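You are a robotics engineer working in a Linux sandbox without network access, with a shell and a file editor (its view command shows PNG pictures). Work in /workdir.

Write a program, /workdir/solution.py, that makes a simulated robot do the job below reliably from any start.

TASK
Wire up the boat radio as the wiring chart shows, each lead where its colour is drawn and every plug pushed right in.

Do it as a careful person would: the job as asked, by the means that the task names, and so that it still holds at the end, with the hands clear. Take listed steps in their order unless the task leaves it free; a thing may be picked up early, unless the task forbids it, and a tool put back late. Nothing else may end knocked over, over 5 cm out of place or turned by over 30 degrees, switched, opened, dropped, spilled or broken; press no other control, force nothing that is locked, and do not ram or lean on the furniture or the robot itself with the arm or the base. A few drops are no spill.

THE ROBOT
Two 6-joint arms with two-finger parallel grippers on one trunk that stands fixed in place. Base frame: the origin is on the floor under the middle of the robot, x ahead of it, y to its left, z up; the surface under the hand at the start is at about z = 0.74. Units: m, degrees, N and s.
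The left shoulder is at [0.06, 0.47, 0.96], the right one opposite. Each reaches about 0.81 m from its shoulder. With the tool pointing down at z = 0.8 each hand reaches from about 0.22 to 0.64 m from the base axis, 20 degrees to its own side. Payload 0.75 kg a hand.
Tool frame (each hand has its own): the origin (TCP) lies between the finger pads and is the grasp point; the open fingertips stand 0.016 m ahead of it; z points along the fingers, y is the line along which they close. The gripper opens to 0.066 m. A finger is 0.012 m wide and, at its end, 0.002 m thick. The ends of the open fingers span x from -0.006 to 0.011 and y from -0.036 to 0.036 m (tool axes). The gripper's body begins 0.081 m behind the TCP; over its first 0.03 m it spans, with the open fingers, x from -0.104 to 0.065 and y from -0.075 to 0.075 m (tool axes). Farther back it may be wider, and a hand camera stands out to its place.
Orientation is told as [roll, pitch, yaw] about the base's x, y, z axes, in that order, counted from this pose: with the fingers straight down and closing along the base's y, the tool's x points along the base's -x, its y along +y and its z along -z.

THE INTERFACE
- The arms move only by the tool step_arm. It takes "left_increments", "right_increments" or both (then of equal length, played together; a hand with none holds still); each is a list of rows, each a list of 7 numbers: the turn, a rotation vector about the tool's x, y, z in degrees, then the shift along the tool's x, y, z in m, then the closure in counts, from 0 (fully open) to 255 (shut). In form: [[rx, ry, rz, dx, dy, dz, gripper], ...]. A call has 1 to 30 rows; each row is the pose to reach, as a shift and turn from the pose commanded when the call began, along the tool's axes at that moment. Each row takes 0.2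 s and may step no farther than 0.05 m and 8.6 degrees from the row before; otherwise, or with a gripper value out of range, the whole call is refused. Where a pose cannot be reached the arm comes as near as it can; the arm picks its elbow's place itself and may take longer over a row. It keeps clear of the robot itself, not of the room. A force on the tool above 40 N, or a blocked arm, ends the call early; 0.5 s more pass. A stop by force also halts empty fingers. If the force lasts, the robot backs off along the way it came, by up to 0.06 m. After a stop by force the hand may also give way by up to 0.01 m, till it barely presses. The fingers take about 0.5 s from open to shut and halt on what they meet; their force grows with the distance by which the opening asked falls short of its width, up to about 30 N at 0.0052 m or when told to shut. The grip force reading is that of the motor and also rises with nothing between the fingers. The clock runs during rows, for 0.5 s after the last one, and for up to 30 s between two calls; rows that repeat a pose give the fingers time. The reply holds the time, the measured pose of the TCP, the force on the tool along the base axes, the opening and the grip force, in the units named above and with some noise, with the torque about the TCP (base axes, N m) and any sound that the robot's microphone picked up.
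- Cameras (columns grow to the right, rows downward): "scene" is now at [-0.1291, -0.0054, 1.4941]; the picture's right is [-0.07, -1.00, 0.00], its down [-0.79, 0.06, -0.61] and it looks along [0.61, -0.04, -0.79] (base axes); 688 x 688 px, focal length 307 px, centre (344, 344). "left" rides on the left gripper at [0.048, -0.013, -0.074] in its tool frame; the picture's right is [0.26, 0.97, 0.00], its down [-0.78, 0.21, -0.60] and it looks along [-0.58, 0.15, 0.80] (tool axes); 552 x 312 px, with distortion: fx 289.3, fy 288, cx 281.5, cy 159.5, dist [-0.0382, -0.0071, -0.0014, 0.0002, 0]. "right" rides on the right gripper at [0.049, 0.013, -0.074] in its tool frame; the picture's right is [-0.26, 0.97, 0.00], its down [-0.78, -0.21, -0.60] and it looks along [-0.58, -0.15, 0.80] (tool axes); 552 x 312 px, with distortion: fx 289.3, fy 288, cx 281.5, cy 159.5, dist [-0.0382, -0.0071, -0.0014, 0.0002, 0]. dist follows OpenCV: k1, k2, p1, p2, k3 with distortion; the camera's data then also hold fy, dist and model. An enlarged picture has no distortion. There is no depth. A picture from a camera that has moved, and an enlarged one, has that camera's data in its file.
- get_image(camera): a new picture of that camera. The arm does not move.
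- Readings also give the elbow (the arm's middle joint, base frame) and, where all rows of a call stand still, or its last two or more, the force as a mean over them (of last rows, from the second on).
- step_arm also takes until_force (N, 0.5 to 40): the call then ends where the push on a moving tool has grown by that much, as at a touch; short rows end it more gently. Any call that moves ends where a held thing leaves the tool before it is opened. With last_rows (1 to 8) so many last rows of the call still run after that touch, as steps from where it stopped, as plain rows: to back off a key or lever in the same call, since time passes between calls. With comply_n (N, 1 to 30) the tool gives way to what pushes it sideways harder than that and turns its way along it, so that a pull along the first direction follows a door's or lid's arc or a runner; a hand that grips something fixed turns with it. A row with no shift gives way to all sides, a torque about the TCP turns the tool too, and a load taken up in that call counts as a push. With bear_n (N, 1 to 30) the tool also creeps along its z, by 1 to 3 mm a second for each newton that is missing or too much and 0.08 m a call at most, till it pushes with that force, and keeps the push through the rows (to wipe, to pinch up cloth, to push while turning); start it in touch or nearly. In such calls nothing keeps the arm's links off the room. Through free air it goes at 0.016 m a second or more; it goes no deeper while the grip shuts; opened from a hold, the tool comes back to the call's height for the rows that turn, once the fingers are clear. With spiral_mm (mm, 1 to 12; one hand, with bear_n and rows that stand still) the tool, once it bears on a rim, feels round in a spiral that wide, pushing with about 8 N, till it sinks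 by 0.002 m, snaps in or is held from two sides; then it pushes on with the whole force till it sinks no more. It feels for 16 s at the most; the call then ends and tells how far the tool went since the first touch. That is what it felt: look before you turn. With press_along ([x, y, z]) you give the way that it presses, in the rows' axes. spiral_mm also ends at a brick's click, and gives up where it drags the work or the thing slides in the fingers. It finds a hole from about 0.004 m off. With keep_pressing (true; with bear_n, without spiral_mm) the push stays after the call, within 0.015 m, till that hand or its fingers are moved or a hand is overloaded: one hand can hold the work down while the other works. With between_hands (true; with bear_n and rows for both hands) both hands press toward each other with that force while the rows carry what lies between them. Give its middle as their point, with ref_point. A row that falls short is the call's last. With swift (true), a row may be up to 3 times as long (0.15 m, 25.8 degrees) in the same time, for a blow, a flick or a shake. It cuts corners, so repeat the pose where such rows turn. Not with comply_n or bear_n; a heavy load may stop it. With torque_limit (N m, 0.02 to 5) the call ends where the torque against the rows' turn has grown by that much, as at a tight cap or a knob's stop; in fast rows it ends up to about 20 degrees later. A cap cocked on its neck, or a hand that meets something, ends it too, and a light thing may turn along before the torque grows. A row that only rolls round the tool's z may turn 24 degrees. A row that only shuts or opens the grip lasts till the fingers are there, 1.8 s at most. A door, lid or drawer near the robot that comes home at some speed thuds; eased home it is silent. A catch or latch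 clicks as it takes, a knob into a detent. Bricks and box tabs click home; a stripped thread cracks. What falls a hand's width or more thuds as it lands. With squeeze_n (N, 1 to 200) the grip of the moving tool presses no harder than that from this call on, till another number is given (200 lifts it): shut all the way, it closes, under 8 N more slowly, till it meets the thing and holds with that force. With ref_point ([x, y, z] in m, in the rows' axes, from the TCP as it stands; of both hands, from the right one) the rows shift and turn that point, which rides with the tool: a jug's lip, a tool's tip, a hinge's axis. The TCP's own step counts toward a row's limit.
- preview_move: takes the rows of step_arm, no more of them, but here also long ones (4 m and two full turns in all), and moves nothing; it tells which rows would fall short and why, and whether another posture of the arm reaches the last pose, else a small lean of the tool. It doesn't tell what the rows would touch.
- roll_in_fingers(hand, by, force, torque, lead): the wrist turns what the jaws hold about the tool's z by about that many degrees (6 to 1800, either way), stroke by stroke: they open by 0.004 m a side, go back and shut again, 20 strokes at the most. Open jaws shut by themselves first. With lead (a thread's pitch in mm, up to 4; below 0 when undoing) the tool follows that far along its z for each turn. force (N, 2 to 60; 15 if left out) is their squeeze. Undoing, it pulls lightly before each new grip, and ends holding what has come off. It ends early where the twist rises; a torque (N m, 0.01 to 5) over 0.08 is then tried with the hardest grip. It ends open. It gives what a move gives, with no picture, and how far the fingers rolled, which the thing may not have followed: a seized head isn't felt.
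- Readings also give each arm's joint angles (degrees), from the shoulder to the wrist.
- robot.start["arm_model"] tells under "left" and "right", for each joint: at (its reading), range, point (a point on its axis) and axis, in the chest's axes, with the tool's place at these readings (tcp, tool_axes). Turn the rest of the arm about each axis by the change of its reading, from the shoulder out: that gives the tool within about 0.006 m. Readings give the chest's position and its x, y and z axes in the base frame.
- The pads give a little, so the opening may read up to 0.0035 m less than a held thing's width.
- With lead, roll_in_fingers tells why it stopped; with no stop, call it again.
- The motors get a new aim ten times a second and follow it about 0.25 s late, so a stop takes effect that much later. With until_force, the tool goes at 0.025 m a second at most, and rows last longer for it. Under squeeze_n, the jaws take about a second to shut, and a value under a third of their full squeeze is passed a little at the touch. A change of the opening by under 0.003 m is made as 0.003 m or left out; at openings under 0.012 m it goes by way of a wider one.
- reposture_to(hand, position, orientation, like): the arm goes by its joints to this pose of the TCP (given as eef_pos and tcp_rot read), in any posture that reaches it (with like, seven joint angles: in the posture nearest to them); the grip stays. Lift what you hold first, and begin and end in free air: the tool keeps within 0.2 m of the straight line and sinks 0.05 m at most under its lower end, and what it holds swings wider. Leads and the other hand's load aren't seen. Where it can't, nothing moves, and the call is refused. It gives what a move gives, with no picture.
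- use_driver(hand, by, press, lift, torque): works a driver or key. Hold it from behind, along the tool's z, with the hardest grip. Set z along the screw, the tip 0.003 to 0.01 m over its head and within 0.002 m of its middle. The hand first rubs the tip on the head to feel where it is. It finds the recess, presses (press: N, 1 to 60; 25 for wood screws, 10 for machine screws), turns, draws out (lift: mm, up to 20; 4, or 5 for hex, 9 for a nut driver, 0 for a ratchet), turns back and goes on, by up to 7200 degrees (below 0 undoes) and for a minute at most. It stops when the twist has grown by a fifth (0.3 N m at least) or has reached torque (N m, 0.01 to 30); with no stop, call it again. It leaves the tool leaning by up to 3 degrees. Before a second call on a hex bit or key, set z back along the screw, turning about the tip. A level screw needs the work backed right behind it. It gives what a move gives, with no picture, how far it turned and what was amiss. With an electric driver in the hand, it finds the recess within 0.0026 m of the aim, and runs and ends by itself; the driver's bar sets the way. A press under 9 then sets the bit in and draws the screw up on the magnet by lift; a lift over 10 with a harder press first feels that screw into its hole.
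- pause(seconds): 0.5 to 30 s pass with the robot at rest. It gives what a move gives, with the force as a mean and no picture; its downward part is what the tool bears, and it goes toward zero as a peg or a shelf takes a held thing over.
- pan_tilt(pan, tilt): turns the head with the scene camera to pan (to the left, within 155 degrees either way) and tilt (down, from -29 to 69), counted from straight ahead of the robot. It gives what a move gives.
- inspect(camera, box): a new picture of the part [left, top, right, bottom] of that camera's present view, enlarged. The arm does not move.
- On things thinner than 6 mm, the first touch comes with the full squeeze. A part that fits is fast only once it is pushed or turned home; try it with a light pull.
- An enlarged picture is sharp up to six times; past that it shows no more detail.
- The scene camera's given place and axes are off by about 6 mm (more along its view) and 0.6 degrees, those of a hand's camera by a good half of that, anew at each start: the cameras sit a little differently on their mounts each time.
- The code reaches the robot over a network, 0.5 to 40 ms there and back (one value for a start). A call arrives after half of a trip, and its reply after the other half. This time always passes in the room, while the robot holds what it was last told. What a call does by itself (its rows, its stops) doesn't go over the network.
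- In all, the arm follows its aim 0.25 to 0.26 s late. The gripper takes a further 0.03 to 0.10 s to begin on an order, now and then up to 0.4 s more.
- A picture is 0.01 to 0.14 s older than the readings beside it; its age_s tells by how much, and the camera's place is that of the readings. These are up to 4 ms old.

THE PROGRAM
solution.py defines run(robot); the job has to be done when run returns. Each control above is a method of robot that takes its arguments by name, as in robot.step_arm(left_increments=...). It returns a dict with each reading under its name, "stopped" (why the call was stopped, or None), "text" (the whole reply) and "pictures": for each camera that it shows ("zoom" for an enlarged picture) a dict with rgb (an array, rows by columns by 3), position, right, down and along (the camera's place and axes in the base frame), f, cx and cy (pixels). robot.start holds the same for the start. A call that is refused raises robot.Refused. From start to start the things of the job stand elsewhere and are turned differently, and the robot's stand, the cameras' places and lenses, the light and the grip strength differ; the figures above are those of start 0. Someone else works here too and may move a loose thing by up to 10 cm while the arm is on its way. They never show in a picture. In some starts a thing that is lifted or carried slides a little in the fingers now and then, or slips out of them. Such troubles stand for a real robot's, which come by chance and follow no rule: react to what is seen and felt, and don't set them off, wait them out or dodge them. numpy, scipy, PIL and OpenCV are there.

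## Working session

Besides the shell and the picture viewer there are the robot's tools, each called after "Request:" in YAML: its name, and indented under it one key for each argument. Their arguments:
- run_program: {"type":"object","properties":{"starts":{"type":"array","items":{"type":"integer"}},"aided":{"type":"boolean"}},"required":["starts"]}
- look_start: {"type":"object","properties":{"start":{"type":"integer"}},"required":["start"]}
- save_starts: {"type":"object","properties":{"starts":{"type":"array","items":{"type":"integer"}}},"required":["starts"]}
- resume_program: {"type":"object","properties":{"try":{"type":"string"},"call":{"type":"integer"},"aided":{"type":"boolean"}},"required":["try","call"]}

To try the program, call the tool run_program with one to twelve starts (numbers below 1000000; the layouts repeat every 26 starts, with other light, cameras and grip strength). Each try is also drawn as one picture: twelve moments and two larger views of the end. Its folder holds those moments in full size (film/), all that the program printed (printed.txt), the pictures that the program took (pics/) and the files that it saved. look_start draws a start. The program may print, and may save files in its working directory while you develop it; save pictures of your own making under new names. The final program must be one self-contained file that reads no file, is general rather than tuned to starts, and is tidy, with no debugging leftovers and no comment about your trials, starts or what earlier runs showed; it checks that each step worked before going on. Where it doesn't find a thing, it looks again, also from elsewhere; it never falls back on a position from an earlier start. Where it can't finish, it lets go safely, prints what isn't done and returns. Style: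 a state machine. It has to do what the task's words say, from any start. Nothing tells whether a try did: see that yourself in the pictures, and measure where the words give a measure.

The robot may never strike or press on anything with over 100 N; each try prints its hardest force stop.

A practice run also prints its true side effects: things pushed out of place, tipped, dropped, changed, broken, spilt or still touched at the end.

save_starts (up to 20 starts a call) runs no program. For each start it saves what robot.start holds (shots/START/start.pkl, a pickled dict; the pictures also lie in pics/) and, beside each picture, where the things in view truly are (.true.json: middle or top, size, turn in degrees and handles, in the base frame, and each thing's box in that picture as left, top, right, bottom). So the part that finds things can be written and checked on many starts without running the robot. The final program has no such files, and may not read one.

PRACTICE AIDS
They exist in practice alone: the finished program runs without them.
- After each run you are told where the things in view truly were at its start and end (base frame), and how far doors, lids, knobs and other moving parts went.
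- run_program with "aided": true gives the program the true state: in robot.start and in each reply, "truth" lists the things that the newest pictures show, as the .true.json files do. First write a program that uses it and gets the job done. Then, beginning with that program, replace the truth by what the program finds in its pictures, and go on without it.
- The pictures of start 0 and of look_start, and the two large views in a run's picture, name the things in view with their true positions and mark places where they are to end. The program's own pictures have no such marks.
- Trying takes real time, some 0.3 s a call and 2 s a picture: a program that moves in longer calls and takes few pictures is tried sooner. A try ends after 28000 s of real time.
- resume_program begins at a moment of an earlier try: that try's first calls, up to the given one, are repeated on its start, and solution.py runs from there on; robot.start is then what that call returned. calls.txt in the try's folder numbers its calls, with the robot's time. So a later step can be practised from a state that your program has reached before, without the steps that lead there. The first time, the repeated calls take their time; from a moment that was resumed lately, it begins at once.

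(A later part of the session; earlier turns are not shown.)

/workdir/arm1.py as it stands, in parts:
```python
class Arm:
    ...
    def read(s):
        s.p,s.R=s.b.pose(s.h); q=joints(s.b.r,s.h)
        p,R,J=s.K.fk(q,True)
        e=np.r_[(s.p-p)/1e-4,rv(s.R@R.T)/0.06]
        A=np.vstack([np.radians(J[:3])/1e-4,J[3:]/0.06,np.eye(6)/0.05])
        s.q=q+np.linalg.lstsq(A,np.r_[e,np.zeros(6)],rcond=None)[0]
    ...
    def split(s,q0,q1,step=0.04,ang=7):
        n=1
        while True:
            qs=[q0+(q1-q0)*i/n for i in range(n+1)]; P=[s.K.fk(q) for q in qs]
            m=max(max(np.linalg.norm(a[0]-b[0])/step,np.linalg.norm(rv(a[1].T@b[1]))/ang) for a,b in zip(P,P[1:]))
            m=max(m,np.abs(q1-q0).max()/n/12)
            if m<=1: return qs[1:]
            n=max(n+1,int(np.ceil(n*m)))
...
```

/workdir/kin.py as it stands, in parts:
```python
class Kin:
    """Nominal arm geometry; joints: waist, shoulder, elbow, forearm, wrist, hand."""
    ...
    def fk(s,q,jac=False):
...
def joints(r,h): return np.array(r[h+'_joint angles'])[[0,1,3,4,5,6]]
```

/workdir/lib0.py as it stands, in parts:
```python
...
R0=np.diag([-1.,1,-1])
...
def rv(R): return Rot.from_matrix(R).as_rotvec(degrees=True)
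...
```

View /workdir/v/m.png

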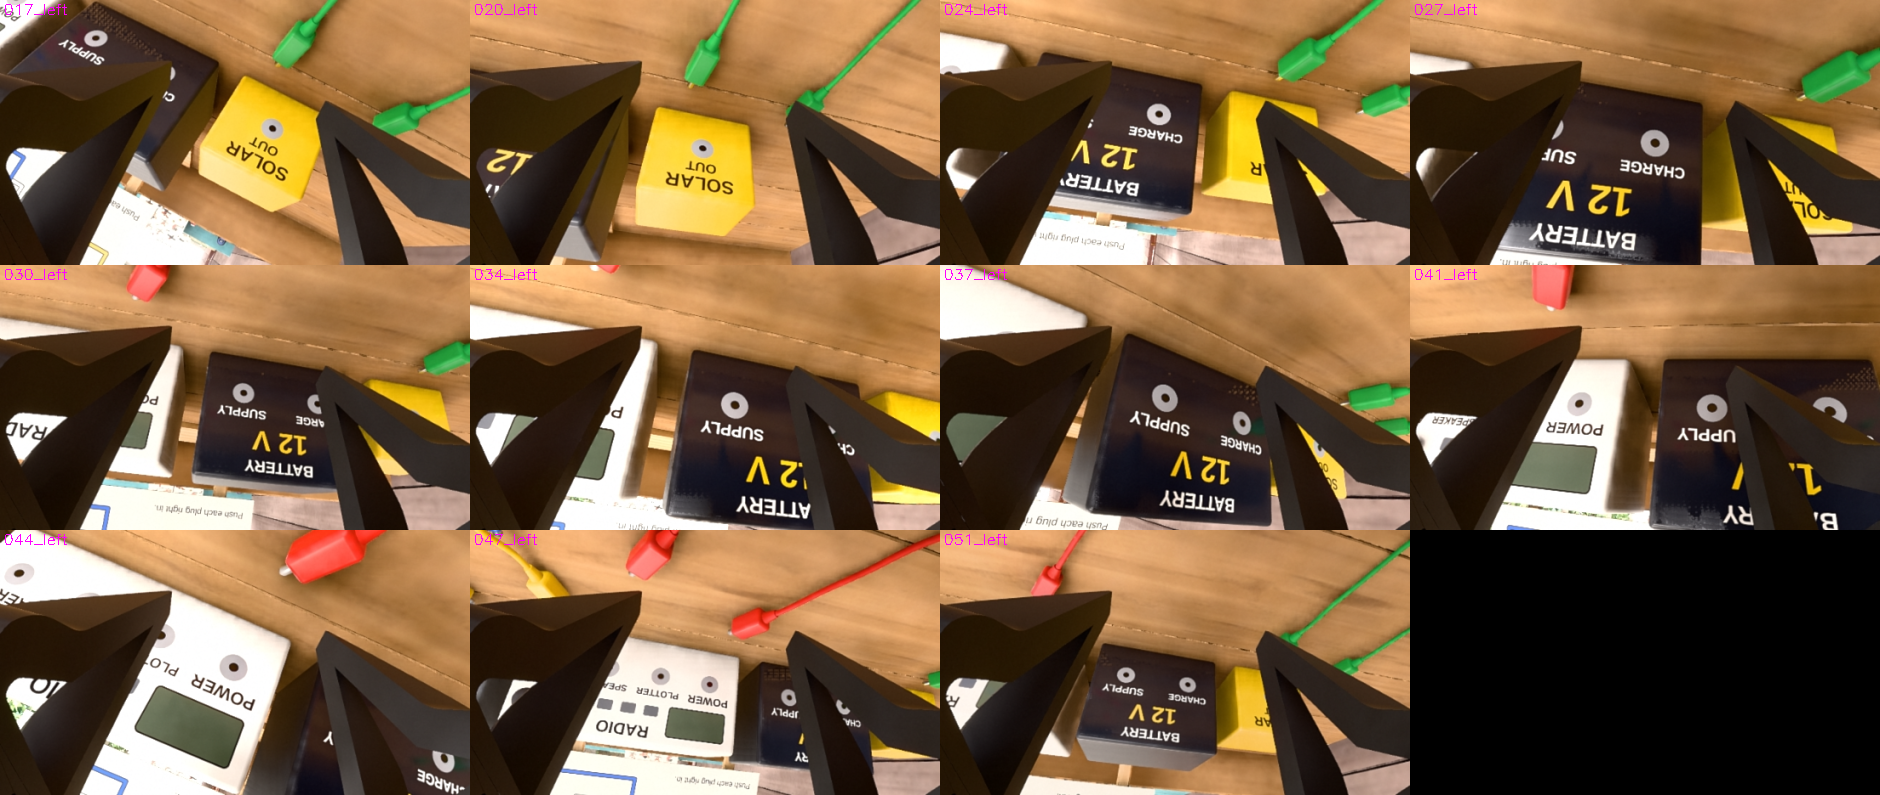

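```bash
cd /workdir; cat > cal.py <<'E'
exec(open('lib0.py').read()); exec(open('kin.py').read())
import glob,sys
from scipy.optimize import least_squares
def projn(c,P,pos=None,A=None):
    pos=c['position'] if pos is None else pos
    A=np.array([c['right'],c['down'],c['along']]) if A is None else A
    d=(P-pos)@A.T; z=np.maximum(d[...,2],1e-3); x=d[...,0]/z; y=d[...,1]/z
    if 'dist' in c:
        k1,k2,p1,p2,_=c['dist']; r2=np.minimum(x*x+y*y,2.0); f=1+k1*r2+k2*r2*r2
        x,y=x*f+2*p1*x*y+p2*(r2+2*x*x),y*f+p1*(r2+2*y*y)+2*p2*x*y
    return np.stack([c['cx']+c['f']*x,c['cy']+c.get('fy',c['f'])*y],-1)
def samp(c,P,**k):
    uv=projn(c,P,**k).astype(np.float32)
    im=cv2.remap(c['rgb'],uv[...,0],uv[...,1],cv2.INTER_LINEAR)
    h,w=c['rgb'].shape[:2]
    return im,(uv[...,0]>1)&(uv[...,0]<w-2)&(uv[...,1]>1)&(uv[...,1]<h-2)
if __name__=='__main__':
    P=pickle.load(open(glob.glob(f'runs/{sys.argv[1]}*/pics.pkl')[0],'rb'))
    Z=[p[2] for p in P if p[1]=='zoom']
    X=0.5334; res=0.0005
    ys=np.arange(0.35,-0.5,-res); zs=np.arange(0.88,0.73,-res)
    G=np.stack([np.full((len(zs),len(ys)),X),*np.meshgrid(ys,zs)],-1)
    T=np.zeros(G.shape,np.uint8)
    for c in Z[:4]:
        im,m=samp(c,G); T[m]=im[m]
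    cv2.imwrite('v/m.png',T[:,:,::-1]); pickle.dump((T,G),open('tmpl.pkl','wb'))
E
python3 cal.py 008
```

```text
(no output)
```

View /workdir/v/m.png

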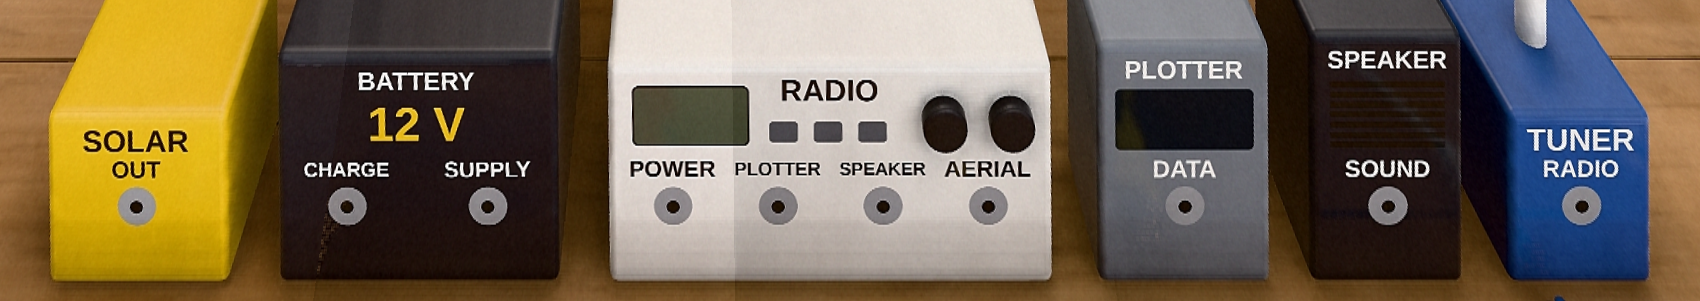

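```bash
cd /workdir; cat > cal2.py <<'E'
exec(open('cal.py').read().split("if __name__")[0])
P=pickle.load(open(glob.glob(f'runs/{sys.argv[1]}*/pics.pkl')[0],'rb'))
T,G=pickle.load(open('tmpl.pkl','rb')); res=0.0005
def feat(im):
    g=np.sqrt(cv2.cvtColor(im,cv2.COLOR_RGB2GRAY).astype(np.float32)+5)
    return cv2.GaussianBlur(g,(0,0),1.5)-cv2.GaussianBlur(g,(0,0),6)
FT=feat(T)
# patches
pts=[(u,207) for u in(136,347,488,673,778,883,988,1185,1388,1581)]
pts+=[(u,169) for u in(136,325,367,465,510,650,695,755,800,860,905,965,1010,1185,1368,1408,1565,1600)]
pts+=[(105,141),(165,141),(385,124),(448,124),(380,81),(450,81),(800,91),(858,91),(784,132),(828,132),(872,132),(1148,70),(1220,70),(1350,60),(1425,60),(1550,140),(1610,140),(640,140),(742,140),(640,92),(742,92),(1120,143),(1246,143),(1120,96),(1246,96)]
out=[]
for n,cam,c,r,tr in P:
    if cam not in('left','right'): continue
    pos=c['position'].copy(); A=np.array([c['right'],c['down'],c['along']])
    pos0,A0=pos.copy(),A.copy(); pos=pos+[0.008,-0.013,0]
    for it,S in enumerate((50,20,8,4)):
        im,m=samp(c,G,pos=pos,A=A); F=np.pad(feat(im)*cv2.erode(m.astype(np.uint8),np.ones((9,9))),80)
        obs=[]
        for u,v in pts:
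            w,h=(24,24) if v==207 else (22,14)
            if not m[v,u]: continue
            t=FT[v-h:v+h+1,u-w:u+w+1]; s=cv2.matchTemplate(F[v+80-h-S:v+81+h+S,u+80-w-S:u+81+w+S],t,cv2.TM_CCOEFF_NORMED)
            _,mx,_,(x,y)=cv2.minMaxLoc(s)
            if mx<(0.7 if it<2 else 0.85) or not(0<x<2*S and 0<y<2*S): continue
            dx=0.5*(s[y,x-1]-s[y,x+1])/(s[y,x-1]-2*mx+s[y,x+1]); dy=0.5*(s[y-1,x]-s[y+1,x])/(s[y-1,x]-2*mx+s[y+1,x])
            Q=G[v,u]+[0,-(x+dx-S)*res,-(y+dy-S)*res]
            obs.append((G[v,u],projn(c,Q,pos=pos,A=A)))
        if len(obs)<4: break
        W=np.array([o[0] for o in obs]); U=np.array([o[1] for o in obs])
        def f(x): return np.r_[(projn(c,W,pos=pos+x[:3],A=A@cv2.Rodrigues(x[3:])[0].T)-U).ravel(),x[:3]/(0.01 if it<2 else 0.1),x[3:]/(0.03 if it<2 else 0.5)]
        s=least_squares(f,np.zeros(6),loss='soft_l1',f_scale=2 if it<2 else 0.4,x_scale=0.01)
        pos=pos+s.x[:3]; A=A@cv2.Rodrigues(s.x[3:])[0].T
    if len(obs)<4: print(n,cam,'few'); continue
    dR=A.T@A0; p=np.array(r[cam+'_eef_pos']); Rt=Rot.from_euler('xyz',r[cam+'_tcp_rot'],degrees=True).as_matrix()@R0
    tcp=pos+dR@(p-pos0)
    sd=np.sqrt(np.diag(np.linalg.inv(s.jac.T@s.jac)))*0.3
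    print(n,cam,len(obs),'rms %.2f'%np.sqrt(np.mean(s.fun[:-6]**2)),p.round(2),'dp',((tcp-p)*1000-[8,-13,0]).round(1),'dR',rv(dR).round(1),'tool',(Rt.T@rv(dR)).round(1),'sd',np.degrees(sd[3:]).round(1),joints(r,cam).round(0))
    out.append((n,cam,c,r,W,U,pos,A))
pickle.dump(out,open('cal.pkl','wb'))
E
python3 cal2.py 008
```

```text
15 left 8 rms 0.05 [0.42 0.29 0.84] dp [ 1.3 -8.4  0.2] dR [ 0.2  0.3 -3.4] tool [1.4 1.3 2.7] sd [0.1 0.7 0.2] [ 26.  10. 133.  56.   3. -25.]
18 left 5 rms 0.07 [0.42 0.28 0.84] dp [ 6.6 -2.4  1. ] dR [ 1.4 -0.1 -2.2] tool [-0.8 -0.1  2.5] sd [0.3 0.9 0.7] [ 31.  16. 116. -12.  36.  42.]
21 left 6 rms 0.19 [0.42 0.2  0.83] dp [8.3 0.5 4.1] dR [ 0.9 -0.2 -5.1] tool [ 1.8 -0.2  4.9] sd [0.2 1.3 1.1] [ 46.  22. 114. -45.  30.  83.]
24 left 7 rms 0.14 [0.45 0.18 0.8 ] dp [ 6.6 -4.9  2.2] dR [ 1.1 -1.2 -2.6] tool [ 0.3 -1.2  2.8] sd [0.1 1.2 1.3] [ 45.  30. 106. -45.  30.  82.]
27 left 10 rms 0.12 [0.4  0.11 0.83] dp [ 4.8 -5.8  1.3] dR [ 1.1 -2.5 -1.5] tool [-0.3 -2.6  1.8] sd [0.1 0.6 0.2] [ 56.  31.  98. -39.  42.  82.]
30 left 6 rms 0.10 [0.45 0.1  0.8 ] dp [ 4.7 -5.7  1.6] dR [ 1.2 -2.2 -1.6] tool [-0.2 -2.3  2. ] sd [0.1 0.5 0.8] [ 52.  39.  89. -39.  39.  80.]
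33 left 10 rms 0.12 [0.45 0.1  0.8 ] dp [ 6.6 -6.5  3.4] dR [ 1.4 -2.2 -1.2] tool [ 0.1 -2.6  1.2] sd [0.1 0.3 0.3] [ 54.  44.  79. -36.  54.  94.]
36 left 7 rms 0.12 [0.45 0.1  0.8 ] dp [ 3.2 -4.6  2.7] dR [ 1.3 -0.1 -2.3] tool [0.  0.3 2.6] sd [0.2 0.7 0.5] [ 49.  36.  96. -33.  26.  55.]
39 left 8 rms 0.23 [0.45 0.03 0.8 ] dp [ 2.3 -4.9  2.7] dR [ 1.3 -0.9 -1.8] tool [-0.1 -0.4  2.4] sd [0.1 0.9 0.2] [ 53.  42.  83. -34.  29.  84.]
42 left 17 rms 0.17 [0.35 0.   0.82] dp [ 3.2 -5.8  4.1] dR [ 0.9 -2.  -1.5] tool [-0.  -2.   1.7] sd [0.1 0.9 0.2] [ 68.  43.  78. -36.  54.  88.]
45 left 10 rms 0.07 [0.35 0.15 0.86] dp [ 4.9 -0.8  1.1] dR [ 0.9 -1.9 -2.4] tool [ 0.  -1.9  2.6] sd [0.2 0.8 0.5] [ 55.  18. 109. -24.  44.  71.]
48 left 7 rms 0.13 [0.45 0.18 0.8 ] dp [ 6.6 -4.6  2.1] dR [ 1.1 -1.2 -2.7] tool [ 0.4 -1.2  2.9] sd [0.1 1.1 1.2] [ 45.  30. 106. -46.  29.  83.]
61 left 7 rms 0.15 [0.47 0.18 0.8 ] dp [ 6.2 -5.   2.5] dR [ 1.2 -1.1 -2.5] tool [ 0.2 -1.1  2.8] sd [0.1 0.9 1. ] [ 43.  32. 102. -43.  30.  78.]
70 right 13 rms 0.26 [ 0.42 -0.28  0.84] dp [-3.4 -7.7 -1.2] dR [-1.  -2.2 -2.1] tool [ 1.4 -2.8  0.5] sd [0.1 0.4 0.1] [ 27.  10. 133.  68.   3. -35.]
73 right 10 rms 0.28 [ 0.42 -0.28  0.84] dp [-1.5  5.5 -0.8] dR [ 1.4 -2.8 -0.9] tool [-1.2 -2.8  1.2] sd [0.1 0.3 0.3] [ 32.  16. 116. -13.  36.  41.]
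76 right 9 rms 0.26 [ 0.42 -0.2   0.83] dp [-7.6 10.2 -2.3] dR [ 2.4 -0.9  0.2] tool [-2.2 -0.9  1.1] sd [0.1 0.7 0.2] [ 46.  22. 114. -45.  30.  83.]
79 right 5 rms 0.12 [ 0.45 -0.18  0.8 ] dp [-5.2 13.  -4.6] dR [ 2.  -2.1 -1.8] tool [-0.9 -2.1  2.5] sd [0.2 1.5 1. ] [ 45.  30. 106. -46.  30.  83.]
82 right 11 rms 0.14 [ 0.4  -0.1   0.83] dp [-6.9  9.9 -2.6] dR [ 2.4 -1.1  0.6] tool [-2.4 -1.1  0.7] sd [0.2 0.7 0.5] [ 57.  31.  97. -39.  42.  84.]
85 right 9 rms 0.13 [ 0.45 -0.1   0.8 ] dp [-5.8 10.9 -2.2] dR [ 2.3 -1.  -0.1] tool [-1.9 -1.   1.3] sd [0.1 1.  0.6] [ 52.  39.  89. -39.  39.  79.]
88 right 6 rms 0.08 [ 0.45 -0.1   0.8 ] dp [-3.4 10.1 -2.2] dR [ 2.6 -1.1  0.7] tool [-2.8 -0.2  0.8] sd [0.2 0.7 0.7] [ 54.  44.  79. -37.  54.  95.]
91 right 14 rms 0.17 [ 0.45 -0.1   0.8 ] dp [-7.   8.5 -2. ] dR [ 2.5 -1.7  0.2] tool [-1.6 -2.5  0.7] sd [0.1 0.4 0.3] [ 48.  35.  96. -33.  26.  55.]
94 right 14 rms 0.19 [ 0.45 -0.03  0.8 ] dp [-6.9 10.9  0.5] dR [ 2.5 -0.4  0.2] tool [-2.3 -0.3  1. ] sd [0.1 0.7 0.1] [ 54.  42.  83. -34.  29.  84.]
97 right 19 rms 0.16 [0.35 0.   0.82] dp [-6.7 11.9 -1.3] dR [ 2.6 -0.3  0.1] tool [-2.3 -0.3  1.2] sd [0.1 0.7 0.2] [ 68.  43.  77. -36.  54.  88.]
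100 right 13 rms 0.18 [ 0.35 -0.15  0.86] dp [-5.4 11.2 -2.4] dR [ 2.1 -1.8 -0.8] tool [-1.8 -1.8  1.4] sd [0.2 0.6 0.4] [ 55.  18. 110. -24.  44.  72.]
103 right 5 rms 0.11 [ 0.45 -0.18  0.8 ] dp [-5.5 12.5 -4.2] dR [ 2.  -1.7 -1.5] tool [-1.  -1.7  2.3] sd [0.2 1.5 1. ] [ 45.  30. 106. -46.  30.  82.]
116 right 4 rms 0.13 [ 0.47 -0.18  0.8 ] dp [-5.2 11.5 -4.2] dR [ 1.9 -3.  -1.3] tool [-1.  -3.   2.1] sd [0.3 2.4 1. ] [ 43.  32. 103. -44.  30.  78.]
```

```bash
cd /workdir; cat > cal3.py <<'E'
exec(open('cal.py').read().split("if __name__")[0])
out=pickle.load(open('cal.pkl','rb')); st=pickle.load(open('shots/0/start.pkl','rb'))
K={h:Kin(st['arm_model'][h],np.array(st['chest position'])) for h in('left','right')}
D=[]
for n,cam,c,r,W,U,pos,A in out:
    p=np.array(r[cam+'_eef_pos']); R=Rot.from_euler('xyz',r[cam+'_tcp_rot'],degrees=True).as_matrix()@R0
    q=joints(r,cam); pp,RR,J=K[cam].fk(q,True)
    A0=np.array([c['right'],c['down'],c['along']])
    # gravity torque: point masses
    g=J[:3].T@[0,0,-1.]; Jw=J[:3]+np.cross(J[3:].T,R@[-0.015,0,-0.12]).T; g=Jw.T@[0,0,-1.]
    D.append((n,cam,c,W,U,p,R,J,A0,g))
def model(x,d,mode):
    n,cam,c,W,U,p,R,J,A0,g=d; o=0 if cam=='left' else 12
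    dq=x[o:o+6].copy()
    if mode>=1: dq=dq+x[33:39]*g
    if mode>=2: dq=dq+x[39:45]*np.tanh(g/0.01)
    t=J@dq; dR=cv2.Rodrigues(t[3:])[0]
    pos=p+t[:3]+dR@(c['position']-p+R@x[o+6:o+9]); A=(dR@cv2.Rodrigues(R@x[o+9:o+12])[0]@A0.T).T
    c0=np.array([0.5334,-0.05,0.776]); Wt=((W-c0)*[1,1+x[30],1+x[31]])@cv2.Rodrigues(x[27:30])[0].T+c0+x[24:27]; Wt[:,1]+=x[32]*(W[:,2]-0.776)
    return (projn(c,Wt,pos=pos,A=A)-U)
sig=np.r_[np.tile(np.r_[[0.03]*6,[0.003]*3,[0.006]*3],2),0.01,0.01,0.002,0.003,0.01,0.003,0.01,0.015,0.01,[0.1]*6,[0.02]*6]
for mode in (0,1,2):
    s=least_squares(lambda x:np.r_[np.concatenate([model(x,d,mode).ravel() for d in D])/2,x/sig],np.zeros(45),x_scale=sig)
    x=s.x; print('mode',mode,'rms',np.sqrt(np.mean(np.concatenate([model(x,d,mode).ravel() for d in D])**2)))
    for o in(0,12): print(np.degrees(x[o:o+6]).round(1),(x[o+6:o+9]*1000).round(1),np.degrees(x[o+9:o+12]).round(1))
    print(x[24:27]*1000,np.degrees(x[27:30]),x[30:33],np.degrees(x[33:39]),np.degrees(x[39:45]))
    print([ (d[0],model(x,d,mode).mean(0).round(0).tolist()) for d in D])
E
python3 cal3.py
```

```text
mode 0 rms 0.42155712116124416
[ 0.3  0.4 -0.6 -2.3  1.1  0.3] [-1.  -1.6 -3.9] [ 0.3  0.2 -0. ]
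[ 0.9 -0.1  0.5 -0.7 -2.8  1.8] [3.6 2.8 0.5] [-0.2 -0.2  0.1]
[-10.891   20.1501   0.9967] [0.2153 0.1202 0.4326] [-0.0085 -0.0039 -0.007 ] [0. 0. 0. 0. 0. 0.] [0. 0. 0. 0. 0. 0.]
[(15, [0.0, -1.0]), (18, [-1.0, -0.0]), (21, [-0.0, 0.0]), (24, [-0.0, 0.0]), (27, [0.0, -0.0]), (30, [0.0, -1.0]), (33, [-1.0, 0.0]), (36, [0.0, 1.0]), (39, [1.0, 0.0]), (42, [0.0, 0.0]), (45, [0.0, 0.0]), (48, [0.0, -0.0]), (61, [-0.0, 1.0]), (70, [-0.0, 0.0]), (73, [-0.0, -0.0]), (76, [-1.0, 0.0]), (79, [-0.0, -0.0]), (82, [0.0, 0.0]), (85, [0.0, 0.0]), (88, [-0.0, 0.0]), (91, [-0.0, -0.0]), (94, [0.0, -0.0]), (97, [0.0, 0.0]), (100, [0.0, -0.0]), (103, [-0.0, -1.0]), (116, [-0.0, 0.0])]
mode 1 rms 0.41438078362255604
[ 0.3  0.2 -0.1 -2.2  1.1  0.3] [-1.3 -1.4 -3.6] [ 0.2  0.2 -0. ]
[ 0.9 -0.3  0.9 -0.5 -2.9  1.8] [3.3 2.6 0.8] [-0.1 -0.2  0.1]
[-10.4802  20.2142   0.5913] [0.2088 0.148  0.4259] [-0.0075 -0.0026 -0.0071] [ 0.      0.4172 -1.7105 -3.5241  3.0062 -0.1635] [0. 0. 0. 0. 0. 0.]
[(15, [0.0, -1.0]), (18, [-1.0, 0.0]), (21, [-0.0, 0.0]), (24, [-0.0, 0.0]), (27, [0.0, -0.0]), (30, [1.0, -1.0]), (33, [-1.0, 0.0]), (36, [-0.0, 1.0]), (39, [1.0, 0.0]), (42, [0.0, 0.0]), (45, [0.0, -0.0]), (48, [0.0, -0.0]), (61, [-0.0, 1.0]), (70, [0.0, 0.0]), (73, [-0.0, -0.0]), (76, [-0.0, 0.0]), (79, [-0.0, -0.0]), (82, [0.0, 0.0]), (85, [0.0, 0.0]), (88, [-0.0, 0.0]), (91, [0.0, -0.0]), (94, [0.0, -0.0]), (97, [0.0, 0.0]), (100, [0.0, -0.0]), (103, [-0.0, -1.0]), (116, [-0.0, 0.0])]
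mode 2 rms 0.4148935905360841
[ 0.3  0.3 -0.3 -2.1  1.   0.3] [-1.5 -1.3 -3.7] [ 0.2  0.2 -0. ]
[ 0.9 -0.3  0.8 -0.5 -2.9  1.8] [3.1 2.5 0.8] [-0.1 -0.2  0.1]
[-10.105   20.226    0.4168] [0.2079 0.1519 0.4264] [-0.0071 -0.002  -0.007 ] [-0.      0.415  -1.9355 -3.9999  2.0908 -0.0441] [-0.      0.0064  0.206  -0.0248  0.0542 -0.1638]
[(15, [0.0, -1.0]), (18, [-1.0, 0.0]), (21, [-0.0, -0.0]), (24, [-0.0, 0.0]), (27, [0.0, -0.0]), (30, [0.0, -1.0]), (33, [-1.0, 0.0]), (36, [0.0, 0.0]), (39, [1.0, 0.0]), (42, [0.0, 0.0]), (45, [0.0, -0.0]), (48, [0.0, -0.0]), (61, [-0.0, 1.0]), (70, [-0.0, 0.0]), (73, [-0.0, -0.0]), (76, [-1.0, 0.0]), (79, [0.0, -0.0]), (82, [0.0, 0.0]), (85, [0.0, -0.0]), (88, [-0.0, 0.0]), (91, [-0.0, -0.0]), (94, [0.0, -0.0]), (97, [0.0, 0.0]), (100, [0.0, -0.0]), (103, [-0.0, -1.0]), (116, [-0.0, 0.0])]
```

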